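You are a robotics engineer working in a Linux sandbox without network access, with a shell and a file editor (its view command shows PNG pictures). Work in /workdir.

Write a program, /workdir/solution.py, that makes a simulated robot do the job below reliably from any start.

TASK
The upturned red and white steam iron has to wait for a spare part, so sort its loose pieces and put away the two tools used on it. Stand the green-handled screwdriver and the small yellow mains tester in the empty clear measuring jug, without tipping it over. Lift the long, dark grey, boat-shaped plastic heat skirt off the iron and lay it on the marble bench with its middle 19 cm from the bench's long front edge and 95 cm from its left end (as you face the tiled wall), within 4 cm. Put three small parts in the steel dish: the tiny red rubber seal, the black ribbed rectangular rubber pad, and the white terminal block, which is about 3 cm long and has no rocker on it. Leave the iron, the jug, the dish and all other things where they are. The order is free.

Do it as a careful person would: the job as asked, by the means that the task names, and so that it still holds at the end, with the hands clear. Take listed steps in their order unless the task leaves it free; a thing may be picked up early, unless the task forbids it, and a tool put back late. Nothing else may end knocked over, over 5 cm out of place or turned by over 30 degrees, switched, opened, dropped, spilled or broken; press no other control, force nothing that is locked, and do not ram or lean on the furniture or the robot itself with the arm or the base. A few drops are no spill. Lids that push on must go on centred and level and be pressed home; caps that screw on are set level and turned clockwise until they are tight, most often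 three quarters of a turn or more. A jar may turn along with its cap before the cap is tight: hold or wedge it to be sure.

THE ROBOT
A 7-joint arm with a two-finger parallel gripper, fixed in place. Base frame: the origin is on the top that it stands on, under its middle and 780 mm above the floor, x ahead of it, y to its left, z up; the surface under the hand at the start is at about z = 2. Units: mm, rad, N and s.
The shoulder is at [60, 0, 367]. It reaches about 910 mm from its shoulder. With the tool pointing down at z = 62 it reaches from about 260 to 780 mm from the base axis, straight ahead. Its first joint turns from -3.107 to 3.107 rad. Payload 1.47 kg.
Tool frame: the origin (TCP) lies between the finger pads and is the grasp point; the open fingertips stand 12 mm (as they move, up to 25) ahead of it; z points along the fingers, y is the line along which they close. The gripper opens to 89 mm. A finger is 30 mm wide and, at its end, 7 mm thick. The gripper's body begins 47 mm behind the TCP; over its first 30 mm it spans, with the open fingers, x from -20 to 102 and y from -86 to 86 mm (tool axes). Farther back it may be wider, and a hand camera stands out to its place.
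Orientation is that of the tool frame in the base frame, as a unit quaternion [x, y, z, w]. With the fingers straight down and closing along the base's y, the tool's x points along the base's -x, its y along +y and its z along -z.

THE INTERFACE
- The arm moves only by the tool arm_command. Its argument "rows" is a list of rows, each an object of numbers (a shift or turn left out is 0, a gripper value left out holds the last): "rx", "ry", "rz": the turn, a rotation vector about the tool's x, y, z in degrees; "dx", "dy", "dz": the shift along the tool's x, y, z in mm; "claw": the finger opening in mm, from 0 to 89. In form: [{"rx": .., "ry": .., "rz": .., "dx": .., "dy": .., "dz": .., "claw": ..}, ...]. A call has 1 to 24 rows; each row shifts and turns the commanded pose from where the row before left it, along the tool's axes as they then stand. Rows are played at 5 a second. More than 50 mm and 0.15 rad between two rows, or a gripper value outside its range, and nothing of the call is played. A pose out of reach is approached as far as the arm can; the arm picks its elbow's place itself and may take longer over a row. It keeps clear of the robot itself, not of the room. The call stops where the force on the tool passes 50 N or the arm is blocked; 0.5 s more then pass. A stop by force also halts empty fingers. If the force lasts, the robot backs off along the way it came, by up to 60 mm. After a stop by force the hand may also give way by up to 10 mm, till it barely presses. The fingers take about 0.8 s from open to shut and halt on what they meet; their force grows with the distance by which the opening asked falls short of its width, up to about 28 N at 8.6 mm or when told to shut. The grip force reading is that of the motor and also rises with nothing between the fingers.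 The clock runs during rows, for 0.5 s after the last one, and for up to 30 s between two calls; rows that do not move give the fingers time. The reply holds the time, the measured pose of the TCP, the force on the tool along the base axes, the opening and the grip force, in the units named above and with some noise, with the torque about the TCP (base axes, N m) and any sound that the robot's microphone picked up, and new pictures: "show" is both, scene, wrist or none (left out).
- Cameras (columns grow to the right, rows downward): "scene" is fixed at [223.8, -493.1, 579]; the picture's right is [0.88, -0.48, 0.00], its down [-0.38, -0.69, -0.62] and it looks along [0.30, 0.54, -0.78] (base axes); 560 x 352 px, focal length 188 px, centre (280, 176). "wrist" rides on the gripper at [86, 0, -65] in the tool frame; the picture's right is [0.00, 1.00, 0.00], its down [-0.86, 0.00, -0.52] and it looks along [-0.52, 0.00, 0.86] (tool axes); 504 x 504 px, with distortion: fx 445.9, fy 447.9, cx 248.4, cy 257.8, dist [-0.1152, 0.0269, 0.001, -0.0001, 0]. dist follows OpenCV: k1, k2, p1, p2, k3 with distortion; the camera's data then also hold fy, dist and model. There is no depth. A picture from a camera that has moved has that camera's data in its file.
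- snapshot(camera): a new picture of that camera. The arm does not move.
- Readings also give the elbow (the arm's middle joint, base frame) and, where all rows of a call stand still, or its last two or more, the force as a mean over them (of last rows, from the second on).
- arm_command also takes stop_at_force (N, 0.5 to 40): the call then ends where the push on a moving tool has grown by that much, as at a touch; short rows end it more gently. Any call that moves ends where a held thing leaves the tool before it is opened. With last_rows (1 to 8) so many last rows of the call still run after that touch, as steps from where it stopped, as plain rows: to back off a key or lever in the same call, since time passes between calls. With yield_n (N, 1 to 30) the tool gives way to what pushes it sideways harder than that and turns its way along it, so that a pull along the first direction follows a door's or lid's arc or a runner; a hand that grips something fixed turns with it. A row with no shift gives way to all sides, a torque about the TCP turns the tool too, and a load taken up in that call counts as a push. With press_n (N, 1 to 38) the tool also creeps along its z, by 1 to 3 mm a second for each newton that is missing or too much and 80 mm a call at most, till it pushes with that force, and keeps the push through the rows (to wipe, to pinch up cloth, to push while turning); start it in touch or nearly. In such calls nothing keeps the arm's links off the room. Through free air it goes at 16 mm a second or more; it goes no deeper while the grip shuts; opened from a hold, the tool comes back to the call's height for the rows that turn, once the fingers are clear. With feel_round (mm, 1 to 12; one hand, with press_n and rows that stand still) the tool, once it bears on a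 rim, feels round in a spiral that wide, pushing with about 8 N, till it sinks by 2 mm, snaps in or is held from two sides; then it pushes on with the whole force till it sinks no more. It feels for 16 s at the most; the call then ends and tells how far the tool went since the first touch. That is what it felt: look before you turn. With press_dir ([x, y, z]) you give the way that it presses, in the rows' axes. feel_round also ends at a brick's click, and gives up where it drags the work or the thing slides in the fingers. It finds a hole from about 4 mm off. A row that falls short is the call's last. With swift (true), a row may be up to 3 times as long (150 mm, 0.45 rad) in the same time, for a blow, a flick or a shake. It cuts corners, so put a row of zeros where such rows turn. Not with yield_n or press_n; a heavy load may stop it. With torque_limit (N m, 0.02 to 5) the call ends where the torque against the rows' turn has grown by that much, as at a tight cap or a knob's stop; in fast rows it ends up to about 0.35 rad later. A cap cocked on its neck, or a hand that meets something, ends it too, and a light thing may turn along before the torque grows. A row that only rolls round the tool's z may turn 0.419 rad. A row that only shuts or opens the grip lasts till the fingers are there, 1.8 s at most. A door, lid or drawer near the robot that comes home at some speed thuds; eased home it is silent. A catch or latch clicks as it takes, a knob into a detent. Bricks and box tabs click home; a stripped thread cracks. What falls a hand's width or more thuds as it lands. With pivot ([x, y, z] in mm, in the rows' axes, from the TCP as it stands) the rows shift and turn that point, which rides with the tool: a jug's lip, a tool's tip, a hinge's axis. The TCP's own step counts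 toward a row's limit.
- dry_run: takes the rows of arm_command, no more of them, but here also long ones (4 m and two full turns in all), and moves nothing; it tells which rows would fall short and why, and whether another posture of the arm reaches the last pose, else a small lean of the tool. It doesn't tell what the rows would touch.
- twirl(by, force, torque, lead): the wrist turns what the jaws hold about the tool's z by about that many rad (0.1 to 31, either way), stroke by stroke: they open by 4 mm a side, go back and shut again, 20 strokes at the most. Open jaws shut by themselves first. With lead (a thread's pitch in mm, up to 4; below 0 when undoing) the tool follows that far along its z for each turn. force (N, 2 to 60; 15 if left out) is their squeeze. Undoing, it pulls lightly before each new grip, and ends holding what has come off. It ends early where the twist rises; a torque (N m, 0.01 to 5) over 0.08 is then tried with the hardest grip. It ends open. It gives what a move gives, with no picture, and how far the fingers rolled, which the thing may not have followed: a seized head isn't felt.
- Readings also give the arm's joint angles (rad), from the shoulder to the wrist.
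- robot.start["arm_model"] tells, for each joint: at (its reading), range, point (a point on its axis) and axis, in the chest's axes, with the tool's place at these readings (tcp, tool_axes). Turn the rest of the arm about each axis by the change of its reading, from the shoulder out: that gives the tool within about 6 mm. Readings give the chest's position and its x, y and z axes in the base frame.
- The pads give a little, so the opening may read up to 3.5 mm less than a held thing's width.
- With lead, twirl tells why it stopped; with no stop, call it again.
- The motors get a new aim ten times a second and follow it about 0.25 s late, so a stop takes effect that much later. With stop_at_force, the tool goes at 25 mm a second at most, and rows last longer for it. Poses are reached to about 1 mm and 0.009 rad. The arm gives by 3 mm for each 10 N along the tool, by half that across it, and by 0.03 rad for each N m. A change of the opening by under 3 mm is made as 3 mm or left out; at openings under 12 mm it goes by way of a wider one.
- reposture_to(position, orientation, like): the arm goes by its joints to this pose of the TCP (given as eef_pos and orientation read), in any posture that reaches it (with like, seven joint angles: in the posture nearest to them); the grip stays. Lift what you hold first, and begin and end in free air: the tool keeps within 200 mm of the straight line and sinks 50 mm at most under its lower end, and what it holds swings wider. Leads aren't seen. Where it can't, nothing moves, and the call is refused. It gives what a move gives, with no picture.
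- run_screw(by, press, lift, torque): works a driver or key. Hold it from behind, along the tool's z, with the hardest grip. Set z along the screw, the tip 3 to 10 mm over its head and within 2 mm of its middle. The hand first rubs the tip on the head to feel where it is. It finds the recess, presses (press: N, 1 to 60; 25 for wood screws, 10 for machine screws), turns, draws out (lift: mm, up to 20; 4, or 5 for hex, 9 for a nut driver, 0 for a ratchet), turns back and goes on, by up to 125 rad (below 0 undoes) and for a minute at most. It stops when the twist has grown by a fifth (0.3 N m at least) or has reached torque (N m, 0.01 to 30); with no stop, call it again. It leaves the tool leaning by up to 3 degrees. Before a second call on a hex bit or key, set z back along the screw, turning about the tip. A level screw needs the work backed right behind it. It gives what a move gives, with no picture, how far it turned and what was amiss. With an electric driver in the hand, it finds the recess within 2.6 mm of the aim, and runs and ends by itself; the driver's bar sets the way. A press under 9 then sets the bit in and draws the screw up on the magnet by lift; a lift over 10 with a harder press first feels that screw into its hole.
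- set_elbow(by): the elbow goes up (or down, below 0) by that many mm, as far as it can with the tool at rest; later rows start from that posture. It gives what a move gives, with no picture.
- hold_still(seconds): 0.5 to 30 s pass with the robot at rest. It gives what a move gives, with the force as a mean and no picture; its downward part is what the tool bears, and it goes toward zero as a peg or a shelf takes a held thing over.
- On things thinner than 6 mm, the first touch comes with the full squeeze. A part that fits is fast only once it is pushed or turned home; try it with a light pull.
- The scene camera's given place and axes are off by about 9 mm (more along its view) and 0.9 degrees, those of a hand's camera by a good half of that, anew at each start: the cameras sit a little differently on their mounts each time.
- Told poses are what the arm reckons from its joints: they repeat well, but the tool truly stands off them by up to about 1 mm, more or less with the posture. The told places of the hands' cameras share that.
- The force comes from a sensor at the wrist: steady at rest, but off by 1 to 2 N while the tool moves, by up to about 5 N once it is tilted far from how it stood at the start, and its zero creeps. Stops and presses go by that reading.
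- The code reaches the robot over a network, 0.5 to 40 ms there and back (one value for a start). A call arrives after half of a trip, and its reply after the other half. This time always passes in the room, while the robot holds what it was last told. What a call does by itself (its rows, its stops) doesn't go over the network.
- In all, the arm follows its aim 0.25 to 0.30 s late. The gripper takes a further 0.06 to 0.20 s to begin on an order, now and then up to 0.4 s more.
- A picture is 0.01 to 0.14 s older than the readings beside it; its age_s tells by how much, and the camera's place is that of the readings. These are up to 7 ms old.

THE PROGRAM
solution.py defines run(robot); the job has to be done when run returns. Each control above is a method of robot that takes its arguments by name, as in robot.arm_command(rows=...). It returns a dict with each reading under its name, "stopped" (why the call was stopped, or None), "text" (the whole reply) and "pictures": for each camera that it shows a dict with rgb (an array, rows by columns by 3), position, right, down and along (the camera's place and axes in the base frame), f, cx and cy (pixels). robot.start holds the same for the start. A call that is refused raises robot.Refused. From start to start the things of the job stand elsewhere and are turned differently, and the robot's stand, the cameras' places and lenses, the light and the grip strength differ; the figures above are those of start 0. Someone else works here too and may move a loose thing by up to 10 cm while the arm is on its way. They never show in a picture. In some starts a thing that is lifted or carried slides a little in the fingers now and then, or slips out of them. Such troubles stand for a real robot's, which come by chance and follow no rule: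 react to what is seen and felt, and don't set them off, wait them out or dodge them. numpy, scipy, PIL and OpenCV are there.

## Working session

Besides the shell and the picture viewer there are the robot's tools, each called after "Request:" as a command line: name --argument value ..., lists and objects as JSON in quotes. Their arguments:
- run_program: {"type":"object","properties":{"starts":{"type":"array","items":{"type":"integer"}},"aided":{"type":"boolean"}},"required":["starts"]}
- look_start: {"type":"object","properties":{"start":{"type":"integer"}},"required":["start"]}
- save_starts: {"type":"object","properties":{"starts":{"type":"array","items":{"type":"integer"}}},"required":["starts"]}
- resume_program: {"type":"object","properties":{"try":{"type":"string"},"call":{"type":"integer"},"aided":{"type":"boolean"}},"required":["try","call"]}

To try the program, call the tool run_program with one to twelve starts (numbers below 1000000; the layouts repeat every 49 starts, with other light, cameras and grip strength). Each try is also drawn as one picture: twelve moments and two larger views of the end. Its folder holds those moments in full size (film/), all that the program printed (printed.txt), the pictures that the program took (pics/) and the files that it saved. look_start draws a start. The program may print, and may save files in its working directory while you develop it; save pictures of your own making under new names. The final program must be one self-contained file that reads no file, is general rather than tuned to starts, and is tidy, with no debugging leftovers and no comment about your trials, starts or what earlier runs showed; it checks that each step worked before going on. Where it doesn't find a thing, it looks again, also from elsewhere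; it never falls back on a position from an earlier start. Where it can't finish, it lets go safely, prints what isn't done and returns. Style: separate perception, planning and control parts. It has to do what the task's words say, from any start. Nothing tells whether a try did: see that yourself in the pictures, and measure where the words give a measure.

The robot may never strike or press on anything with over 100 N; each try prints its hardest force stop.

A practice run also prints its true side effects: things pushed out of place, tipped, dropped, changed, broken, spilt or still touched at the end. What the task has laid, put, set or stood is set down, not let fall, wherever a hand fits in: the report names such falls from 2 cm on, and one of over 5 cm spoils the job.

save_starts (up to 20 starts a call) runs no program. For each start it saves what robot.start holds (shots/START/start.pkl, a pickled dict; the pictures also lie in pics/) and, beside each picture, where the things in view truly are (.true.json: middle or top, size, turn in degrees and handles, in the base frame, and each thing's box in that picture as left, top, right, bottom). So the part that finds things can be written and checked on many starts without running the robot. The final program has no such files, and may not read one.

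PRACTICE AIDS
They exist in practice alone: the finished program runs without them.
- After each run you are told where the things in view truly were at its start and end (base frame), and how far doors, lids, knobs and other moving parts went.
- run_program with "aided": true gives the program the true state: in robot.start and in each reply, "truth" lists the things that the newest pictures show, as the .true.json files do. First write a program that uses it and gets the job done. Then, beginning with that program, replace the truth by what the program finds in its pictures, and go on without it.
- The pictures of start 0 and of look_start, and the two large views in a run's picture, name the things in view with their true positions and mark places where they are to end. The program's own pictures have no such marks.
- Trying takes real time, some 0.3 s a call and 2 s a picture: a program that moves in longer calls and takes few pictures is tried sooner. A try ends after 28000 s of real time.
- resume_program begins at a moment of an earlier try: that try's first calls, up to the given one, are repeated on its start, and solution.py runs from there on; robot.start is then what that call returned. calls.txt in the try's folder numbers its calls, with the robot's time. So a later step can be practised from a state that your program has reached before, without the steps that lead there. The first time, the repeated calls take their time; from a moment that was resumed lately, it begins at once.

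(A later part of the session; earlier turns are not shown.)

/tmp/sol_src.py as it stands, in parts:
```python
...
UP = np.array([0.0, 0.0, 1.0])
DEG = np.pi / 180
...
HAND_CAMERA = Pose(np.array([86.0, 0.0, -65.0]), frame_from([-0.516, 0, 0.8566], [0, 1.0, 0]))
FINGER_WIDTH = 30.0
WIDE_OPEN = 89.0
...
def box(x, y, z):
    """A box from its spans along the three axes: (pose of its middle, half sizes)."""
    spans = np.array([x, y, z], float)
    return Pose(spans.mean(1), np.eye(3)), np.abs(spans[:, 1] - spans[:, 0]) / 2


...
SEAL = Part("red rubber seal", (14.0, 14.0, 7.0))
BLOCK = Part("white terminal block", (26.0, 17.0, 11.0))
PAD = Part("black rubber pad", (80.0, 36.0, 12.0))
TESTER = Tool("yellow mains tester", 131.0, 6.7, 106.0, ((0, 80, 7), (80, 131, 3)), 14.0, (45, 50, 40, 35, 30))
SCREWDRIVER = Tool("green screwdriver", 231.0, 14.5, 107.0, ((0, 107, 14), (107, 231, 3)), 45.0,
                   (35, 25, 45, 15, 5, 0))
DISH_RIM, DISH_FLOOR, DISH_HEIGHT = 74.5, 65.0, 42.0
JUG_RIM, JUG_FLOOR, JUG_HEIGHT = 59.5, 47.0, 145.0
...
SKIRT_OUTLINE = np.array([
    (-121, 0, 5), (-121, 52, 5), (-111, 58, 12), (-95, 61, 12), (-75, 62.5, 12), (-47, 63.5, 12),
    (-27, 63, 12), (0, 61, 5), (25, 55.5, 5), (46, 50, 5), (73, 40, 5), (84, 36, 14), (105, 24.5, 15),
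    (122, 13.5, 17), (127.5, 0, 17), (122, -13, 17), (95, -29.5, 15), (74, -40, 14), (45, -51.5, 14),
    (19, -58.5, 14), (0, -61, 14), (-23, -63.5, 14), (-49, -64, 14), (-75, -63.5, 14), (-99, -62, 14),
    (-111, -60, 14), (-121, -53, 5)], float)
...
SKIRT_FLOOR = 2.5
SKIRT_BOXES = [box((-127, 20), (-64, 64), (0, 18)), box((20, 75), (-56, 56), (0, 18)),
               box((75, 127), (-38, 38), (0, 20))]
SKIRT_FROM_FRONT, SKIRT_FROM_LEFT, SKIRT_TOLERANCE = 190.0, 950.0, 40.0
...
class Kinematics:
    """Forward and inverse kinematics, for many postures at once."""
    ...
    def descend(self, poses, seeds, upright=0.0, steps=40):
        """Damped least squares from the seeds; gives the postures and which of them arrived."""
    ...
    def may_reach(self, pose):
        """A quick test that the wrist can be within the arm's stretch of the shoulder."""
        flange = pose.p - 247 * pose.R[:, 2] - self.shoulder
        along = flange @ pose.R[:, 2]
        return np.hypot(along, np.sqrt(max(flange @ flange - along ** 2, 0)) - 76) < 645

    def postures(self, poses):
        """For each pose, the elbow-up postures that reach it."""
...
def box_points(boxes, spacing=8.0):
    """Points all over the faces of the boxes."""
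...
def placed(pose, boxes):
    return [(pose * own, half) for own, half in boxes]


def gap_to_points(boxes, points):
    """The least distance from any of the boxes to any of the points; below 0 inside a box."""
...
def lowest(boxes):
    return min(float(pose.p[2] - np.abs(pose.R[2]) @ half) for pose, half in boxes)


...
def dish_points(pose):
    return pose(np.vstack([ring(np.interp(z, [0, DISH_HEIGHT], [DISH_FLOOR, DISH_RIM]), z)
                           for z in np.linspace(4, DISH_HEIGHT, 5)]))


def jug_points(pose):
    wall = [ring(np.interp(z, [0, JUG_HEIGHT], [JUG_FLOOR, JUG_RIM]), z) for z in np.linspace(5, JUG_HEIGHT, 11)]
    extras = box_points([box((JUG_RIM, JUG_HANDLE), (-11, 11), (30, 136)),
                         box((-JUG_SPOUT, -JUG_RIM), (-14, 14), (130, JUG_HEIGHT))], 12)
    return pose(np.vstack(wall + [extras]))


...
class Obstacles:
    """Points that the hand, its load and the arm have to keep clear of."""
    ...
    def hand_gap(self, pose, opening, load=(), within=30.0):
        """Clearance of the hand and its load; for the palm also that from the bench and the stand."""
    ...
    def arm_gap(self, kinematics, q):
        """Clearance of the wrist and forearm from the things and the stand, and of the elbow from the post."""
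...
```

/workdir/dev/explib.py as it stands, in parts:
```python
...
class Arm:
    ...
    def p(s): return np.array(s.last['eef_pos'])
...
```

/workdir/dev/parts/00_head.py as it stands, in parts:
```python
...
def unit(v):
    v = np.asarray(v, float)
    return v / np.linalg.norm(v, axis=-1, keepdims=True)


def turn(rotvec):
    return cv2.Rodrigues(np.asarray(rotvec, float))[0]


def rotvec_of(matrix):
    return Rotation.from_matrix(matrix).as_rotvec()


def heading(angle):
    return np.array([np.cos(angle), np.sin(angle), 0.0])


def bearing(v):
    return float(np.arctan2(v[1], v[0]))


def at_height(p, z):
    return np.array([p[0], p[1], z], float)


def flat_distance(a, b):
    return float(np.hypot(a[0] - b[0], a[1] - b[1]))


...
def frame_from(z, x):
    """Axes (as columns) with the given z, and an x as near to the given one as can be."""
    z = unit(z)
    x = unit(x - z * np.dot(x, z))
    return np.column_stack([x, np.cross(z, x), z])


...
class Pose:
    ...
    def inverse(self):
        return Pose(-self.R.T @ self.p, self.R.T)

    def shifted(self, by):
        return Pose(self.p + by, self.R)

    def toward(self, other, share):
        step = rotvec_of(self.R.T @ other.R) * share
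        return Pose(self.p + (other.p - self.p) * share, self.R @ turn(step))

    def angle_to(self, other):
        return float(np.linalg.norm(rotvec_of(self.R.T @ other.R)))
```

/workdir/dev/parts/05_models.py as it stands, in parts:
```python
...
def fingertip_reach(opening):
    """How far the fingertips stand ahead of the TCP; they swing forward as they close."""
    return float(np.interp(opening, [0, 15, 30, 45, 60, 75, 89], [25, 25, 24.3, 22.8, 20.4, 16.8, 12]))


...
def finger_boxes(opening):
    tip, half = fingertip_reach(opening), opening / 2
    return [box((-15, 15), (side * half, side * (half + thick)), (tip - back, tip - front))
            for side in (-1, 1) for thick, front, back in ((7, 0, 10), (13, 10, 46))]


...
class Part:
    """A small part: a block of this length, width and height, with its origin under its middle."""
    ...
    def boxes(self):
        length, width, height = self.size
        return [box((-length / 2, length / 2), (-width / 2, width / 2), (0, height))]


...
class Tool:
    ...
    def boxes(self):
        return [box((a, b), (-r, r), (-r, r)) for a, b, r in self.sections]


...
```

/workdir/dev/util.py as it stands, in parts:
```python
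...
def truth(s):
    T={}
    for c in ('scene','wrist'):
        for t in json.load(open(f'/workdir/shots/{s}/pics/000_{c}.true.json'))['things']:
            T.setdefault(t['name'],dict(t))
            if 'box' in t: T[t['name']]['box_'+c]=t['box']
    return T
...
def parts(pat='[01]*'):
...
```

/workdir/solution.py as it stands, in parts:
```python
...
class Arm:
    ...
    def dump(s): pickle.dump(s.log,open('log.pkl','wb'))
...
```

```bash
cd /workdir/dev; cat > parts/50_plan.py <<'E'
# ======================================================================================
# Planning: views, grasps, set-downs and the routes between them
# ======================================================================================

TIP_CLEARANCE = 1.0


@dataclass
class Reach:
    """A straight move of the hand from `hover` to `pose`, and the posture at its start."""
    cost: float
    pose: Pose
    hover: Pose
    opening: float
    width: float = 0.0
    load: list = field(default_factory=list)
    away: Pose = None
    q: np.ndarray = None


def pinch_pose(centre, closing, tilt, ground, height, width, opening, roll=0.0):
    """The hand with its lowest fingertip corner just over the ground and `centre` between the pads.

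    A positive tilt points the fingers toward the camera's side, which raises the camera.
    """
    forward = np.cross(closing, -UP)
    R = frame_from(np.sin(tilt) * forward - np.cos(tilt) * UP, forward)
    sign, slant = (1.0 if tilt >= 0 else -1.0), max(abs(tilt), 1e-4)
    over = height - TIP_CLEARANCE
    far = min(over / np.tan(slant), FINGER_WIDTH / np.cos(slant) - over * np.tan(slant))
    corner = at_height(centre, ground + TIP_CLEARANCE) - sign * forward * (far - over * np.tan(slant)) / 2
    pose = Pose(corner - R @ [-sign * FINGER_WIDTH / 2, 0, fingertip_reach(width)], R)
    pivot, rolled = at_height(centre, ground + height / 2), turn(forward * roll)
    pose = Pose(pivot + rolled @ (pose.p - pivot), rolled @ R)
    bottom = lowest(placed(pose, finger_boxes(width) + finger_boxes(opening)))
    return pose.shifted(UP * (ground + TIP_CLEARANCE - bottom))


def backed_off(pose, distance):
    return pose.shifted(-distance * pose.R[:, 2])


def part_grasps(part, pose, size=None):
    """Ways to pinch a small part that lies at the pose, each with how little it is liked."""
    length, width, height = size or part.size
    yaw, ground = bearing(pose.R[:, 0]), pose.p[2]
    if length - width < 3:
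        ways = [(0.0, yaw + a * DEG, length, 0.0) for a in range(0, 180, 15)]
    else:
        ways = [(0.0, yaw + np.pi / 2, width, 0.0), (0.6 if length < 50 else 3.0, yaw, length, 0.0)]
        ways += [(1.5, yaw + np.pi / 2 + a * DEG, width + 7, 0.0) for a in (-14, 14)]
        if length > 50:
            ways += [(cost + 0.8, angle, span, slide) for cost, angle, span, _ in ways if span < 50
                     for slide in (-18, 18)]
    rolls = (0, -4, 4, -8, 8) if length > 50 else (0, -6, 6)
    tilts = range(-48, 49, 8) if height > 9 else range(-32, 33, 8)
    out = []
    for (cost, angle, span, slide), flip, tilt, roll, (tight, spare) in itertools.product(
            ways, (0, np.pi), tilts, rolls, ((0.0, 22), (1.0, 11))):
        if span * abs(np.sin(roll * DEG)) > 0.45 * height:
            continue
        opening = min(WIDE_OPEN, span + spare)
        hand = pinch_pose(pose([slide, 0, 0]), heading(angle + flip), tilt * DEG, ground, 0.85 * height,
                          span, opening, roll * DEG)
        out.append(Reach(cost + tight + (tilt / 24) ** 2 + abs(roll) / 4, hand, backed_off(hand, 75), opening,
                         span if abs(np.sin(2 * (angle - yaw))) < 0.1 or length - width < 3 else width))
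    return out


def tool_grasps(tool, pose):
    """Ways to take a lying tool by its handle with the fingers slanted toward its tip."""
    along = unit(at_height(pose.R[:, 0], 0))
    ground, width = pose.p[2] - tool.radius, 2 * tool.radius
    out = []
    for (rank, lean), side, (tight, spare) in itertools.product(enumerate(tool.leans), (1, -1), ((0, 22), (1, 12))):
        hand = pinch_pose(pose([tool.grip_at, 0, 0]), side * np.cross(along, UP), side * max(lean, 0.1) * DEG,
                          ground, tool.radius, width, width + spare)
        out.append(Reach(0.4 * rank + tight + (side < 0) * 0.8, hand, backed_off(hand, 75), width + spare, width))
    return out


def skirt_grasps(pose):
    """Ways to pinch the skirt's tall side wall, near the balance point."""
    out = []
    for (cost, x), flip, tilt in itertools.product(((0, -12.0), (0.6, -33.0), (1.2, 9.0)), (1, -1), (0, -8, 8)):
        wall = SKIRT_OUTLINE[SKIRT_OUTLINE[:, 1] < -20][::-1]
        before, here, after = np.interp([x - 12, x, x + 12], wall[:, 0], wall[:, 1])
        normal = unit([-(after - before) / 24, 1, 0])
        hand = pose * pinch_pose([x, here + 4.5], flip * normal, tilt * DEG, SKIRT_FLOOR + 1, 10, 6, 28)
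        out.append(Reach(cost + abs(tilt) / 6, hand, backed_off(hand, 75), 28.0, 5.0))
    return out


def dish_set_downs(part, held, width, dish, taken, size=None):
    """Ways to set a held part on the dish's floor, off the `taken` points and with room left for the rest."""
    load = placed(held, Part(part.name, size or part.size).boxes())
    corners = box_points(Part(part.name, size or part.size).boxes(), 40)
    spots = [(0.0, 0.0)] + [(r, a * DEG) for r in (20, 34) for a in range(0, 360, 45)]
    out = []
    for (r, angle), yaw in itertools.product(spots, np.arange(0, 360, 30) * DEG):
        goal = Pose(dish.p + r * heading(angle) + 1.5 * UP, turn(UP * yaw))
        hand = goal * held.inverse()
        spread = np.hypot(*(goal(corners) - dish.p).T[:2]).max()
        if spread > DISH_FLOOR - 4:
            continue
        front = placed(hand, finger_boxes(min(WIDE_OPEN, width + 9)) + load)
        crowd = max(0.0, 10 - gap_to_points(front, taken)) / 2
        out.append(Reach(crowd + abs(r - 20) / 40, hand, hand.shifted(UP * (DISH_HEIGHT + 9)),
                         min(WIDE_OPEN, width + 9), width, load))
    return out


def jug_set_downs(tool, held, jug):
    """Ways to stand a held tool tip down on the jug's floor, leaning toward the wall that will carry it."""
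    load = placed(held, tool.boxes())
    tall = tool.length > JUG_HEIGHT
    out = []
    for (rank, (foot, top)), azimuth, spin in itertools.product(
            enumerate(((-6, 37), (-20, 37), (6, 37)) if tall else ((-2, 28), (-10, 20), (-18, 28), (-12, 8))),
            np.arange(0, 360, 30) * DEG, np.arange(0, 360, 20) * DEG):
        way = heading(azimuth)
        up = unit(way * (top - foot) + UP * min(JUG_HEIGHT, tool.length))
        tip = jug.p + way * foot + 4 * UP
        axes = np.roll(frame_from(-up, heading(spin)), 1, axis=1)
        hand = Pose(tip + up * tool.length, axes) * held.inverse()
        if hand.R[2, 2] > 0.1:
            continue
        off_lean = 1 - way @ unit(at_height(hand.R[:, 2], 0) + 1e-6)
        toward_handle = max(0.0, way @ jug.R[:, 0]) if tall else 0.0
        out.append(Reach(0.4 * rank + 0.5 * off_lean + 0.3 * toward_handle, hand, hand.shifted(UP * (JUG_HEIGHT + 14)),
                         2 * tool.radius + 11, 2 * tool.radius, load, hand.shifted(-45 * hand.R[:, 2] + 25 * UP)))
    return out


def skirt_set_downs(held, bench):
    """Ways to lay the held skirt along the bench with its middle on the asked place."""
    load = placed(held, SKIRT_BOXES)
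    out = []
    for back, flip, skew in itertools.product((4, 12, 22), (0, np.pi), (0, -6, 6)):
        goal = bench * Pose(np.array([SKIRT_FROM_LEFT, SKIRT_FROM_FRONT - back, 0.5]), turn(UP * (flip + skew * DEG)))
        hand = goal * held.inverse()
        reach_in = bench.inverse()(goal(SKIRT_OUTLINE))[:, 1].max() - SKIRT_FROM_FRONT
        out.append(Reach(back / 10 + max(0.0, reach_in - 60) / 4, hand, hand.shifted(60 * UP), 22.0, 5.0, load))
    return out


def camera_poses(target, distance, toward, leans=(0, 12, 24, 36), rolls=range(0, 360, 30), load=()):
    """Ways to aim the hand camera at the target, from above or leaning along the level direction `toward`."""
    out = []
    for (rank, lean), roll in itertools.product(enumerate(leans), rolls):
        along = np.sin(lean * DEG) * toward - np.cos(lean * DEG) * UP
        camera = Pose(target - distance * along, frame_from(along, heading(bearing(toward) + (roll - 90) * DEG)))
        hand = camera * HAND_CAMERA.inverse()
        out.append(Reach(0.9 * rank, hand, hand, WIDE_OPEN, load=list(load)))
    return out


class Planner:
    """Picks among ways of reaching something, and finds a clear route there."""

    def __init__(self, kinematics):
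        self.kinematics = kinematics

    @staticmethod
    def travel(a, b):
        return float(np.abs(a - b) @ [0.5, 0.3, 0.3, 0.3, 0.35, 0.25, 0.2])

    def choose(self, ways, obstacles, q_now, need=3.0, wish=12.0, most=3):
        """The best few ways that the arm can follow with at least the needed clearance."""
        ways = sorted((w for w in ways if self.kinematics.may_reach(w.pose)), key=lambda w: w.cost)
        good = []
        while ways and not (len(good) >= most and ways[0].cost > good[0].cost - 0.8):
            batch = []
            while ways and len(batch) < 40:
                way = ways.pop(0)
                gap = self._hand_gap(way, obstacles, need, wish)
                if gap >= need:
                    batch.append(replace(way, cost=way.cost + 3 * (1 - gap / wish) ** 2))
            good = sorted(good + self._with_postures(batch, obstacles, q_now), key=lambda w: w.cost)
        return good[:most]

    @staticmethod
    def _hand_gap(way, obstacles, need, wish):
        steps = int(np.linalg.norm(way.hover.p - way.pose.p) / 18) + 1
        gap = wish
        for share in np.linspace(0, 1, steps):
            gap = min(gap, obstacles.hand_gap(way.pose.toward(way.hover, share), way.opening, way.load, wish))
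            if gap < need:
                return gap
        if way.away is not None:
            gap = min(gap, obstacles.hand_gap(way.away, way.opening, (), wish))
        return gap

    def _with_postures(self, ways, obstacles, q_now):
        kinematics = self.kinematics
        pairs = [(way, q) for way, found in zip(ways, kinematics.postures([w.pose for w in ways])) for q in found]
        if not pairs:
            return []
        hovering, arrived = kinematics.descend([way.hover for way, _ in pairs], [q for _, q in pairs])
        out = []
        for (way, q), above, good in zip(pairs, hovering, arrived):
            if good and np.abs(above - q).max() < 1.0 and min(
                    obstacles.arm_gap(kinematics, q), obstacles.arm_gap(kinematics, above)) > 5:
                strain = max(kinematics.strain(q), kinematics.strain(above))
                out.append(replace(way, q=above, cost=way.cost + strain + 0.5 * self.travel(q_now, above)))
        return out

    def route(self, start, goal, obstacles, opening, load=(), margin=14.0):
        """Postures from start to goal between which the arm may go by its joints, or None."""
        def gap(q):
            pose = self.kinematics.pose(q)
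            floor = lowest(placed(pose, finger_boxes(opening) + list(load)))
            return min(obstacles.hand_gap(pose, opening, load, margin), obstacles.arm_gap(self.kinematics, q) + 8, floor)

        firsts, lasts = [start] + self._raised(start), [goal] + self._raised(goal)
        least = min(margin, gap(start) - 2, gap(goal) - 2)
        verdicts = {}

        def clear(a, b):
            if (id(a), id(b)) not in verdicts:
                shares = np.linspace(0, 1, int(np.abs(a - b).max() / 0.06) + 2)
                shares = shares[np.argsort(np.abs(shares - 0.5))]
                verdicts[id(a), id(b)] = all(gap(a + (b - a) * s) >= least for s in shares)
            return verdicts[id(a), id(b)]

        for i, j in sorted(itertools.product(range(len(firsts)), range(len(lasts))), key=lambda ij: (max(ij), sum(ij))):
            stops = [start] + [firsts[i]] * (i > 0) + [lasts[j]] * (j > 0) + [goal]
            if all(clear(a, b) for a, b in zip(stops, stops[1:])):
                return stops
        return None

    def _raised(self, q):
        """The posture with the hand ever higher, and at last drawn in over the arm's own middle reach."""
        pose = self.kinematics.pose(q)
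        outward = unit(at_height(pose.p - self.kinematics.shoulder, 0))
        middle = np.sign(480 - flat_distance(pose.p, self.kinematics.shoulder)) * outward
        poses = [pose.shifted(rise * (UP + 0.2 * middle)) for rise in (35, 80, 140, 220)]
        raised, arrived = self.kinematics.descend(poses, q)
        high = np.array([q[0] + q[2], -0.1, 0, 1.7, 0, 1.3, np.clip(q[6] + q[4], self.kinematics.low[6],
                                                                      self.kinematics.high[6])])
        return list(raised[arrived]) + [high]


E
cat > parts/60_control.py <<'E'
# ======================================================================================
# Control
# ======================================================================================

class Setback(Exception):
    """A step did not work; the job looks again and tries anew."""


class Arm:
    """Moves the arm and the fingers, and keeps the newest readings."""

    def __init__(self, robot):
        self.robot = robot
        self.reading = robot.start

    @property
    def pose(self):
        return Pose(np.array(self.reading["eef_pos"], float), Rotation.from_quat(self.reading["orientation"]).as_matrix())

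    @property
    def q(self):
        return np.array(self.reading["joint angles"], float)

    @property
    def opening(self):
        return float(self.reading["grip_width"])

    def _note(self, reply):
        self.reading = reply
        return reply["stopped"]

    def glide(self, goal, speed=150.0, guard=None):
        """Move the hand in a straight line; gives why it ended early, or None."""
        start = self.pose
        count = int(max(np.linalg.norm(goal.p - start.p) / (speed / 5), start.angle_to(goal) / 0.1)) + 1
        spin = rotvec_of(start.R.T @ goal.R) / count / DEG
        rows = []
        for i in range(count):
            shift = start.toward(goal, i / count).R.T @ (goal.p - start.p) / count
            rows.append(dict(zip(("dx", "dy", "dz", "rx", "ry", "rz"), map(float, [*shift, *spin]))))
        options = {"stop_at_force": guard} if guard else {}
        for first in range(0, count, 24):
            stop = self._note(self.robot.arm_command(rows=rows[first:first + 24], **options))
            if stop:
                return stop
        return None

    def follow(self, kinematics, route, stride=0.8):
        """Go by the joints through the route's postures, in short legs so that the arm keeps to it."""
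        for a, b in zip(route, route[1:]):
            count = int(np.abs(b - a).max() / stride) + 1
            for i in range(1, count + 1):
                q = a + (b - a) * i / count
                pose = kinematics.pose(q)
                try:
                    stop = self._note(self.robot.reposture_to(
                        position=pose.p.tolist(), orientation=Rotation.from_matrix(pose.R).as_quat().tolist(),
                        like=q.tolist()))
                except self.robot.Refused as refusal:
                    return f"refused: {refusal}"
                if stop:
                    return stop
        return None

    def grip(self, opening):
        self._note(self.robot.arm_command(rows=[{"claw": float(np.clip(opening, 0, WIDE_OPEN))}]))

    def weigh(self):
        """The mean force on the hand at rest."""
        self._note(self.robot.hold_still(seconds=0.6))
        return np.array(self.reading.get("mean force", self.reading["force"]), float)

    def picture(self, camera="wrist"):
        return self.robot.snapshot(camera=camera)["pictures"][camera]


E
cat >> util.py <<'E'
def true_world(S,T):
    W={}
    def P(n,z,dyaw=0):
        t=T[n];return S.Pose(np.array([*t['centre'][:2],z],float),S.turn(S.UP*(t['yaw']+dyaw)*S.DEG))
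    for n,k in (('red steam seal','seal'),('terminal block','block'),('black ribbed rubber pad','pad'),('steel parts dish','dish'),('iron heat skirt','skirt')):
        if n in T: W[k]=P(n,T[n]['foot_top_z'][0])
    j=P('measuring jug',2);W['jug']=S.Pose(j([-14,0,0]),j.R)
    t=P('yellow mains tester',8.7,-90);W['tester']=S.Pose(t([-65.5,0,0]),t.R)
    t=P('green screwdriver',16.5,-90);W['driver']=S.Pose(t([-115.5,0,0]),t.R)
    b=T['bench front strip'];b=S.Pose(np.array(b['top'],float),S.turn(S.UP*b['yaw']*S.DEG));W['bench']=S.Pose(b([-1050,-130,0]),b.R)
    return W
def true_obstacles(S,W,skip=()):
    c=[]
    if 'dish' not in skip:c.append(S.dish_points(W['dish']))
    c.append(S.jug_points(W['jug']))
    B=W['bench']
    c.append(B(S.box_points([S.box((750,1450),(505,900),(10,26)),S.box((795,835),(465,500),(10,60)),S.box((980,1100),(465,620),(26,44))],10)))
    if 'skirt' not in skip: c.append(W['skirt'](S.box_points([S.box((-140,140),(-70,70),(-120,26))],15)))
    return S.Obstacles(c)
E
cat > t5.py <<'E'
from util import *
import time
S=parts('[0-6]*');np.set_printoptions(suppress=True,precision=2,linewidth=160)
def desc(w): 
    z=w.pose.R[:,2];return f'cost {w.cost:.1f} tilt {np.degrees(np.arccos(-z[2])):.0f} camup {w.pose.R[2,0]:.2f} roll {np.degrees(np.arcsin(w.pose.R[2,1])):.0f} open {w.opening:.0f} q {w.q}'
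import sys
for s in (0,2,1,16):
    k=S.Kinematics(load(s));pl=S.Planner(k);W=true_world(S,truth(s));ob=true_obstacles(S,W);q0=np.array([0,0,0,2,0,.6,0.])
    print('start',s)
    for tool,n in ((S.TESTER,'tester'),(S.SCREWDRIVER,'driver')):
        t=time.time();G=pl.choose(S.tool_grasps(tool,W[n]),ob,q0,most=2)
        for g in G:
            print(' ',n,desc(g));held=g.pose.inverse()*W[n]
            D=pl.choose(S.jug_set_downs(tool,held,W['jug']),ob,g.q,most=1)
            for d in D:
                r=pl.route(g.q,d.q,ob,g.width,d.load);print('      jug',desc(d),r and len(r),round(time.time()-t,1))
    ob=true_obstacles(S,W,('skirt',))
    for g in pl.choose(S.skirt_grasps(W['skirt']),ob,q0,most=1):
        print('  skirt',desc(g))
        for d in pl.choose(S.skirt_set_downs(g.pose.inverse()*W['skirt'],W['bench']),ob,g.q,most=1,need=1): print('      ',desc(d))
for s in range(49):
    k=S.Kinematics(load(s));pl=S.Planner(k);W=true_world(S,truth(s));ob=true_obstacles(S,W);q0=np.array([0,0,0,2,0,.6,0.])
    for part,n in ((S.SEAL,'seal'),(S.BLOCK,'block'),(S.PAD,'pad')):
        if n not in W: continue
        t=time.time();G=pl.choose(S.part_grasps(part,W[n]),ob,q0,most=1,need=2)
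        D=G and pl.choose(S.dish_set_downs(part,G[0].pose.inverse()*W[n],G[0].width,W['dish'],np.zeros((0,3))),ob,G[0].q,most=1)
        if not G or not D or G[0].cost>3.5 or D[0].cost>2.5: print(s,n,G and desc(G[0])[:50],'|',D and desc(D[0])[:30],round(time.time()-t,1))
E
python3 t5.py
```

```text
start 0
  tester cost 1.7 tilt 45 camup 0.71 roll 0 open 35 q [ 0.45  1.3  -0.35  0.85 -0.42  1.29  2.05]
      jug cost 1.7 tilt 32 camup -0.53 roll 2 open 24 q [-0.11  1.03 -0.05  0.79  0.32  0.81  2.69] 4 0.4
  tester cost 1.7 tilt 40 camup 0.64 roll 0 open 35 q [ 0.25  1.2   0.03  0.94 -0.73  1.3   2.14]
      jug cost 1.8 tilt 37 camup -0.60 roll 0 open 24 q [-0.07  1.03  0.07  0.82 -0.51  0.76 -2.39] 4 0.8
  driver cost 2.6 tilt 0 camup 0.00 roll 0 open 51 q [ 0.22  0.07  0.    2.79 -0.    0.29  0.22]
      jug cost 2.6 tilt 90 camup -0.96 roll -17 open 40 q [ 0.08  0.9   0.    1.21 -2.21  0.79 -1.05] 4 0.7
  driver cost 2.9 tilt 5 camup 0.09 roll 0 open 51 q [ 0.34  0.03 -0.12  2.88 -0.1   0.15  0.32]
      jug cost 2.4 tilt 85 camup -0.96 roll -17 open 40 q [-0.19  0.72 -0.01  1.46  2.1   0.83  0.5 ] 3 1.8
  skirt cost 0.6 tilt 0 camup 0.00 roll 0 open 28 q [ 0.58  0.83 -0.    1.04  0.    1.27  1.06]
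       cost 0.9 tilt 0 camup 0.00 roll 0 open 22 q [-0.23  0.69  0.    1.8   0.    0.66 -0.23]
start 2
  tester cost 1.4 tilt 45 camup 0.71 roll 0 open 35 q [ 0.29  1.05  0.04  1.25 -0.82  1.27  2.31]
      jug cost 0.5 tilt 32 camup -0.53 roll 0 open 24 q [-0.13  0.86 -0.07  1.05  0.54  0.85  2.17] 4 0.6
  tester cost 1.6 tilt 40 camup 0.64 roll 0 open 35 q [ 0.25  0.99  0.04  1.32 -0.77  1.18  2.28]
      jug cost 1.4 tilt 31 camup -0.51 roll 0 open 24 q [-0.14  0.86 -0.07  1.04  0.51  0.87  2.19] 3 1.1
  driver cost 3.9 tilt 15 camup 0.26 roll 0 open 51 q [ 0.17 -0.02 -0.15  2.9  -2.05  0.01  2.06]
      jug cost 2.2 tilt 59 camup -0.85 roll 3 open 40 q [-0.04  0.78  0.08  1.18 -1.23  0.81 -1.49] 3 1.8
  driver cost 4.1 tilt 15 camup 0.26 roll 0 open 51 q [ 1.46  0.13 -0.9   2.76  2.69 -0.09 -2.11]
      jug cost 2.6 tilt 59 camup -0.85 roll 3 open 40 q [ 0.51  0.95 -0.88  1.26 -0.29  0.5  -1.86] 2 4.0
  skirt cost 0.5 tilt 0 camup 0.00 roll 0 open 28 q [ 0.63  0.64  0.    1.36 -0.    1.14  1.1 ]
       cost 1.8 tilt 0 camup 0.00 roll 0 open 22 q [-0.27  0.56 -0.    2.04 -0.    0.55 -0.37]
start 1
  tester cost 1.4 tilt 45 camup 0.71 roll 0 open 35 q [-0.05  0.89  0.04  1.52 -0.58  1.38  2.64]
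      jug cost 0.6 tilt 32 camup -0.53 roll -0 open 24 q [-0.39  0.81 -0.    1.   -0.44  1.69 -0.88] 4 0.6
  tester cost 1.5 tilt 40 camup 0.64 roll 0 open 35 q [-0.09  0.81  0.04  1.63 -0.56  1.27  2.63]
      jug cost 1.5 tilt 31 camup -0.51 roll -0 open 24 q [-0.39  0.8   0.    1.02 -0.42  1.66 -0.88] 4 1.1
  driver cost 1.7 tilt 35 camup -0.57 roll -0 open 51 q [ 0.88  0.15  0.12  2.74 -1.07  0.71 -0.37]
      jug cost 1.6 tilt 38 camup 0.62 roll -0 open 40 q [-0.51  0.3   0.08  1.74 -0.8   0.96  1.57] 3 1.5
  driver cost 1.9 tilt 35 camup 0.57 roll 0 open 51 q [ 1.13  0.61  0.19  2.4   2.15 -0.78 -0.1 ]
      jug cost 1.9 tilt 38 camup -0.62 roll 0 open 40 q [-0.64  0.32 -0.07  1.7   0.79  1.03  1.52] 3 3.8
  skirt cost 0.6 tilt 0 camup 0.00 roll 0 open 28 q [ 0.26  0.79 -0.    1.11  0.    1.24  1.52]
       cost 2.2 tilt 0 camup 0.00 roll 0 open 22 q [-0.19  0.12 -0.64  2.83  0.31  0.23  2.59]
start 16
  tester cost 1.6 tilt 45 camup 0.71 roll 0 open 35 q [ 0.81  0.95  0.03  1.42 -0.52  1.44  2.66]
      jug cost 0.6 tilt 32 camup -0.53 roll 0 open 24 q [ 0.48  0.67  0.01  1.24 -0.5   1.52 -0.98] 4 0.6
  tester cost 1.7 tilt 40 camup 0.64 roll 0 open 35 q [ 0.78  0.85  0.04  1.54 -0.5   1.33  2.65]
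      jug cost 1.5 tilt 37 camup -0.60 roll 0 open 24 q [ 0.51  0.72  0.01  1.19 -0.56  1.59 -0.96] 4 1.1
  driver cost 2.2 tilt 25 camup 0.42 roll 0 open 51 q [ 1.54  0.15  0.12  2.67 -0.94  0.57  2.52]
      jug cost 1.7 tilt 48 camup -0.75 roll 0 open 40 q [ 0.54  0.73 -0.01  1.07 -0.71  1.79 -1.03] 4 2.0
  driver cost 2.4 tilt 25 camup -0.42 roll 0 open 51 q [ 1.54  0.15  0.12  2.67 -0.94  0.57 -0.62]
      jug cost 1.6 tilt 48 camup 0.75 roll -0 open 40 q [ 0.54  0.73 -0.01  1.07 -0.71  1.79  2.11] 3 3.5
  skirt cost 1.2 tilt 0 camup 0.00 roll 0 open 28 q [ 1.1   0.97 -0.    0.79  0.    1.38  1.57]
       cost 2.8 tilt 0 camup 0.00 roll 0 open 22 q [0.35 0.14 0.   2.76 0.   0.25 0.35]
0 block [] | [] 0.5
1 seal [] | [] 1.1
3 block cost 3.6 tilt 16 camup 0.28 roll 0 open 28 q [ 0.0 | cost 0.4 tilt 16 camup 0.28 ro 1.2
4 block cost 3.9 tilt 16 camup -0.28 roll 0 open 28 q [ 0. | cost 0.4 tilt 16 camup -0.28 r 0.7
8 seal [] | [] 1.0
9 block [] | [] 0.5
11 seal [] | [] 0.8
11 pad cost 6.8 tilt 32 camup 0.53 roll 4 open 65 q [-0.4 | cost 1.2 tilt 32 camup 0.53 ro 0.7
12 seal [] | [] 0.9
14 seal [] | [] 0.6
15 seal [] | [] 0.7
17 block [] | [] 0.5
19 block [] | [] 0.7
20 block [] | [] 0.3
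21 pad cost 4.4 tilt 32 camup 0.53 roll -0 open 65 q [-0. | cost 1.1 tilt 32 camup 0.53 ro 0.7
22 seal [] | [] 0.9
23 pad cost 8.5 tilt 48 camup 0.74 roll 0 open 89 q [-0.9 | [] 0.4
24 pad cost 7.0 tilt 40 camup 0.64 roll 0 open 89 q [-0.6 | cost 2.4 tilt 40 camup 0.64 ro 0.5
25 block [] | [] 0.4
26 seal [] | [] 0.9
28 block [] | [] 0.4
28 pad cost 3.9 tilt 9 camup -0.14 roll -4 open 58 q [-0. | cost 1.8 tilt 9 camup -0.14 ro 1.2
31 block [] | [] 0.4
37 block [] | [] 0.3
38 pad cost 0.5 tilt 0 camup 0.00 roll 0 open 58 q [-0.8  | cost 2.5 tilt 0 camup 0.00 rol 0.8
40 block [] | [] 0.5
41 seal [] | [] 0.9
42 block cost 5.0 tilt 17 camup -0.27 roll -6 open 48 q [ 0 | cost 0.3 tilt 17 camup -0.27 r 0.7
43 seal [] | [] 1.0
47 seal [] | [] 0.8
48 pad cost 4.1 tilt 16 camup 0.28 roll 0 open 89 q [-0.2 | cost 1.4 tilt 16 camup 0.28 ro 0.7
```

```bash
cd /workdir/dev; python3 - <<'E'
s=open('util.py').read()
s=s.replace("S.box((980,1100),(465,620),(26,44))","S.box((980,1060),(510,620),(26,44))")
open('util.py','w').write(s)
E
python3 - <<'E' > stub.py
import re
s=open('util.py').read()
print(s[s.index('def true_world'):].replace('S.',''))
E
cat > e4.py <<'E'
import pickle
def run(robot):
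    np.set_printoptions(suppress=True,precision=1,linewidth=160)
    T={t['name']:t for t in robot.start['truth']};W=true_world(None,T)
    a=Arm(robot);k=Kinematics(robot.start);pl=Planner(k);LOG=[]
    def say(m,stop=None): print(m,stop or '',a.pose.p,'w',a.opening,'f',a.reading['force'],'t',a.reading['t'])
    def snap(c='wrist'): LOG.append(robot.snapshot(camera=c))
    def go(w,ob,opening,load=()):
        r=pl.route(a.q,w.q,ob,opening,load);st=a.follow(k,r)
        if st: say('route',st)
    def down(w,guard=6,last=14,extra=0):
        d=unit(w.pose.p-w.hover.p)
        st=a.glide(w.pose.shifted(-d*last)) or a.glide(w.pose.shifted(d*extra),12,guard);say(f'down {w.pose.p}',st)
    def pick(ways,ob,P):
        g=pl.choose(ways,ob,a.q,need=2)[0];go(g,ob,a.opening);a.grip(g.opening);f0=a.weigh();down(g);a.grip(0);say('grip');held=a.pose.inverse()*P
        st=a.glide(g.hover,80);f1=a.weigh();say(f'lift dF {(f1-f0).round(2).tolist()}',st);snap();return g,held
    ob=true_obstacles(None,W);taken=np.zeros((0,3))
    for part,n in ((PAD,'pad'),(BLOCK,'block'),(SEAL,'seal')):
        print('==',n);g,held=pick(part_grasps(part,W[n]),ob,W[n])
        d=pl.choose(dish_set_downs(part,held,g.width,W['dish'],taken),ob,a.q)[0]
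        go(d,ob,g.width,d.load);down(d);a.grip(d.opening);a.glide(d.hover);taken=np.vstack([taken,box_points(placed(d.pose,d.load),5)])
    snap()
    for tool,n in ((TESTER,'tester'),(SCREWDRIVER,'driver')):
        print('==',n);g,held=pick(tool_grasps(tool,W[n]),ob,W[n])
        d=pl.choose(jug_set_downs(tool,held,W['jug']),ob,a.q)[0]
        go(d,ob,g.width,d.load);snap();snap('scene');down(d,3,20,6);snap();a.grip(d.opening);say('away',a.glide(d.away,60));snap();a.glide(d.away.shifted(UP*80));snap()
        ob=Obstacles([ob.points,box_points(placed(d.pose,d.load))+0 if tool is SCREWDRIVER else np.zeros((0,3))])
    print('== skirt');ob=Obstacles([true_obstacles(None,W,('skirt',)).points,box_points(placed(d.pose,d.load)),W['skirt'](box_points([box((-140,140),(-70,70),(-120,-8))],15))])
    g,held=pick(skirt_grasps(W['skirt']),ob,W['skirt']);snap('scene')
    d=pl.choose(skirt_set_downs(held,W['bench']),ob,a.q,need=1)[0]
    go(d,ob,g.width,d.load);snap();snap('scene');down(d,4,25,5);a.grip(d.opening);a.glide(d.hover.shifted(UP*100));snap();snap('scene')
    pickle.dump(LOG,open('log.pkl','wb'))
E
cat parts/[0-6]*.py stub.py e4.py > ../solution.py
```

```text
(no output)
```

Request:
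run_program --starts '[0]' --aided true

```text
start 0: the program ran to its end; ended at 149 s after 127 calls; force stops 0; side effects: none; picture: runs/008_start0/film.png
truly, at the start (base frame, mm): green screwdriver middle [443.0, 70.0, 17.0], turned 90.0 degrees; measuring jug middle [893.0, -75.0, 75.0], turned 0.0 degrees; yellow mains tester middle [725.0, -71.0, 9.0], turned 0.0 degrees; iron heat skirt middle [584.0, 332.0, 161.0], turned 147.0 degrees; bench front strip top [700.0, -243.0, 0.0], turned 0.0 degrees; red steam seal middle [771.0, 62.0, 6.0], turned 160.0 degrees; steel parts dish middle [560.0, -20.0, 23.0], turned 0.0 degrees; black ribbed rubber pad middle [789.0, -223.0, 6.0], turned -11.0 degrees; terminal block middle [741.0, 99.0, 8.0], turned 70.0 degrees; small screw middle [504.0, 194.0, 29.0], turned -150.0 degrees; bit case lid middle [450.0, 229.0, 39.0], turned to -0.0 degrees (shut 0.0, open 165.0); screwdriver bit case middle [442.0, 226.0, 30.0], turned 27.0 degrees; iron heel cover middle [593.0, 192.0, 34.0], turned -22.0 degrees
truly, at the end (base frame, mm): yellow mains tester middle [727.0, -35.0, 9.0], turned -1.0 degrees; iron heat skirt middle [601.0, -186.0, 13.0], turned 5.0 degrees; bench front strip top [700.0, -243.0, 0.0], turned 0.0 degrees; steel parts dish middle [560.0, -20.0, 23.0], turned 0.0 degrees; black ribbed rubber pad middle [580.0, -21.0, 22.0], turned 90.0 degrees; terminal block middle [525.0, -20.0, 22.0], turned 1.0 degrees; skirt's live contact middle [514.0, -214.0, 5.0], slid to -0.0 (shut 0.0, open 2.0); skirt's neutral contact middle [510.0, -174.0, 5.0], slid to -0.0 (shut 0.0, open 2.0)
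truly, parts that move: bit case lid turns from 0 (shut) to 165 (open) degrees: -0 at the start, -0 to -0 on the way, -0 at the end; pliers handle turns from 0 (shut) to 32 (open) degrees: 0 at the start, 0 to 0 on the way, 0 at the end; large fibre router front antenna turns from 4 (shut) to 95 (open) degrees: 4.4 at the start, 4.4 to 4.4 on the way, 4.4 at the end; large fibre router back antenna turns from 18 (shut) to 95 (open) degrees: 17.7 at the start, 17.7 to 17.7 on the way, 17.7 at the end; fan motor shaft turns from 0 (shut) to 360 (open) degrees: -0 at the start, -0 to -0 on the way, -0 at the end; round modem antenna turns from 85 (shut) to 95 (open) degrees: 85.1 at the start, 85.1 to 85.1 on the way, 85.1 at the end; skirt's live contact slides from 0 (shut) to 2 (open) mm: -0 at the start, -0 to -0 on the way, -0 at the end; skirt's neutral contact slides from 0 (shut) to 2 (open) mm: -0 at the start, -0 to -0 on the way, -0 at the end
99.5] w 33.2 f [-0.1, -0.1, -0.3] t 15.7
down [579.9 -25.1  31.8] stopped in row 3: the force on the tool changed by as much as was asked; the commanded pose now lies on the row's line, as far along as the tool got [579.6 -26.1  44.8] w 33.2 f [-0.4, -0.1, 1.1] t 23.5
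== block
down [740.1  96.6  29.8]  [740.5  95.6  30. ] w 39.2 f [-0.2, 0.0, 0.1] t 33.4
grip  [740.9  96.1  30.1] w 17.2 f [0.1, -0.4, 0.2] t 34.5
lift dF [0.09, 0.04, -0.07]  [735.5  87.  103.4] w 17.2 f [0.0, 0.1, 0.0] t 37.1
down [523.2 -20.9  31.6] stopped in row 3: the force on the tool changed by as much as was asked; the commanded pose now lies on the row's line, as far along as the tool got [522.5 -21.1  44.3] w 17.2 f [-0.2, -0.2, 0.3] t 42.2
== seal
down [767.9  62.3  29.8]  [768.1  62.   29.5] w 36.0 f [0.1, -0.2, -0.1] t 52.9
grip  [768.2  62.   29.6] w 12.4 f [-0.1, -0.1, -0.1] t 54.0
lift dF [0.15, 0.1, -0.28]  [757.   63.  104.1] w 12.4 f [0.1, -0.1, -0.2] t 56.8
down [535.  -41.4  31.1] stopped in row 4: the force on the tool changed by as much as was asked; the commanded pose now lies on the row's line, as far along as the tool got [535.4 -42.1  42.7] w 12.4 f [-0.3, 0.1, 0.7] t 62.5
== tester
down [725.  -12.4  31.3]  [724.6 -13.   31.4] w 35.2 f [-0.3, -0.2, -0.1] t 73.5
grip  [724.9 -12.5  31.4] w 12.8 f [-0.1, -0.1, -0.1] t 74.6
lift dF [-0.01, -0.12, -0.07] stopped in row 5: the held thing left the tool; the commanded pose is now the measured one [724.6  40.7  84. ] w 0.0 f [-0.3, -0.4, -0.3] t 77.2
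down [874.9 -78.7 131.9]  [874.8 -78.7 124.9] w 0.0 f [-0.3, -0.3, 0.2] t 86.9
away  [851.3 -84.2 195.6] w 24.0 f [-0.4, -0.1, -0.2] t 90.8
== driver
down [372.5  70.   27.4]  [372.8  70.5  28.2] w 50.8 f [-0.2, -0.4, 0.2] t 103.2
grip  [373.   70.3  28.3] w 29.1 f [0.0, -0.4, 0.4] t 104.4
lift dF [0.15, -0.02, -1.04]  [371.9  70.5 102. ] w 29.1 f [-0.1, -0.1, -1.0] t 107.0
down [892.  -28.9 183.9]  [891.3 -29.8 177.4] w 29.1 f [-0.2, -0.7, -0.9] t 118.6
away  [853.   -6.4 208.8] w 40.0 f [-0.1, -0.7, -0.5] t 121.2
== skirt
down [625.5 373.9 177.5]  [625.7 374.6 177.3] w 28.1 f [0.0, -0.1, 0.0] t 134.2
grip  [625.6 374.7 177.3] w 4.4 f [-0.6, -0.2, 0.0] t 135.3
lift dF [-0.11, 0.01, -1.32]  [625.7 374.4 252.2] w 4.4 f [-0.1, -0.3, -1.2] t 137.9
down [ 594.5 -246.4   29.8] stopped in row 11: the force on the tool changed by as much as was asked; the commanded pose now lies on the row's line, as far along as the tool got [ 594.4 -246.    34.9] w 4.4 f [0.1, -0.6, -0.2] t 145.7
```

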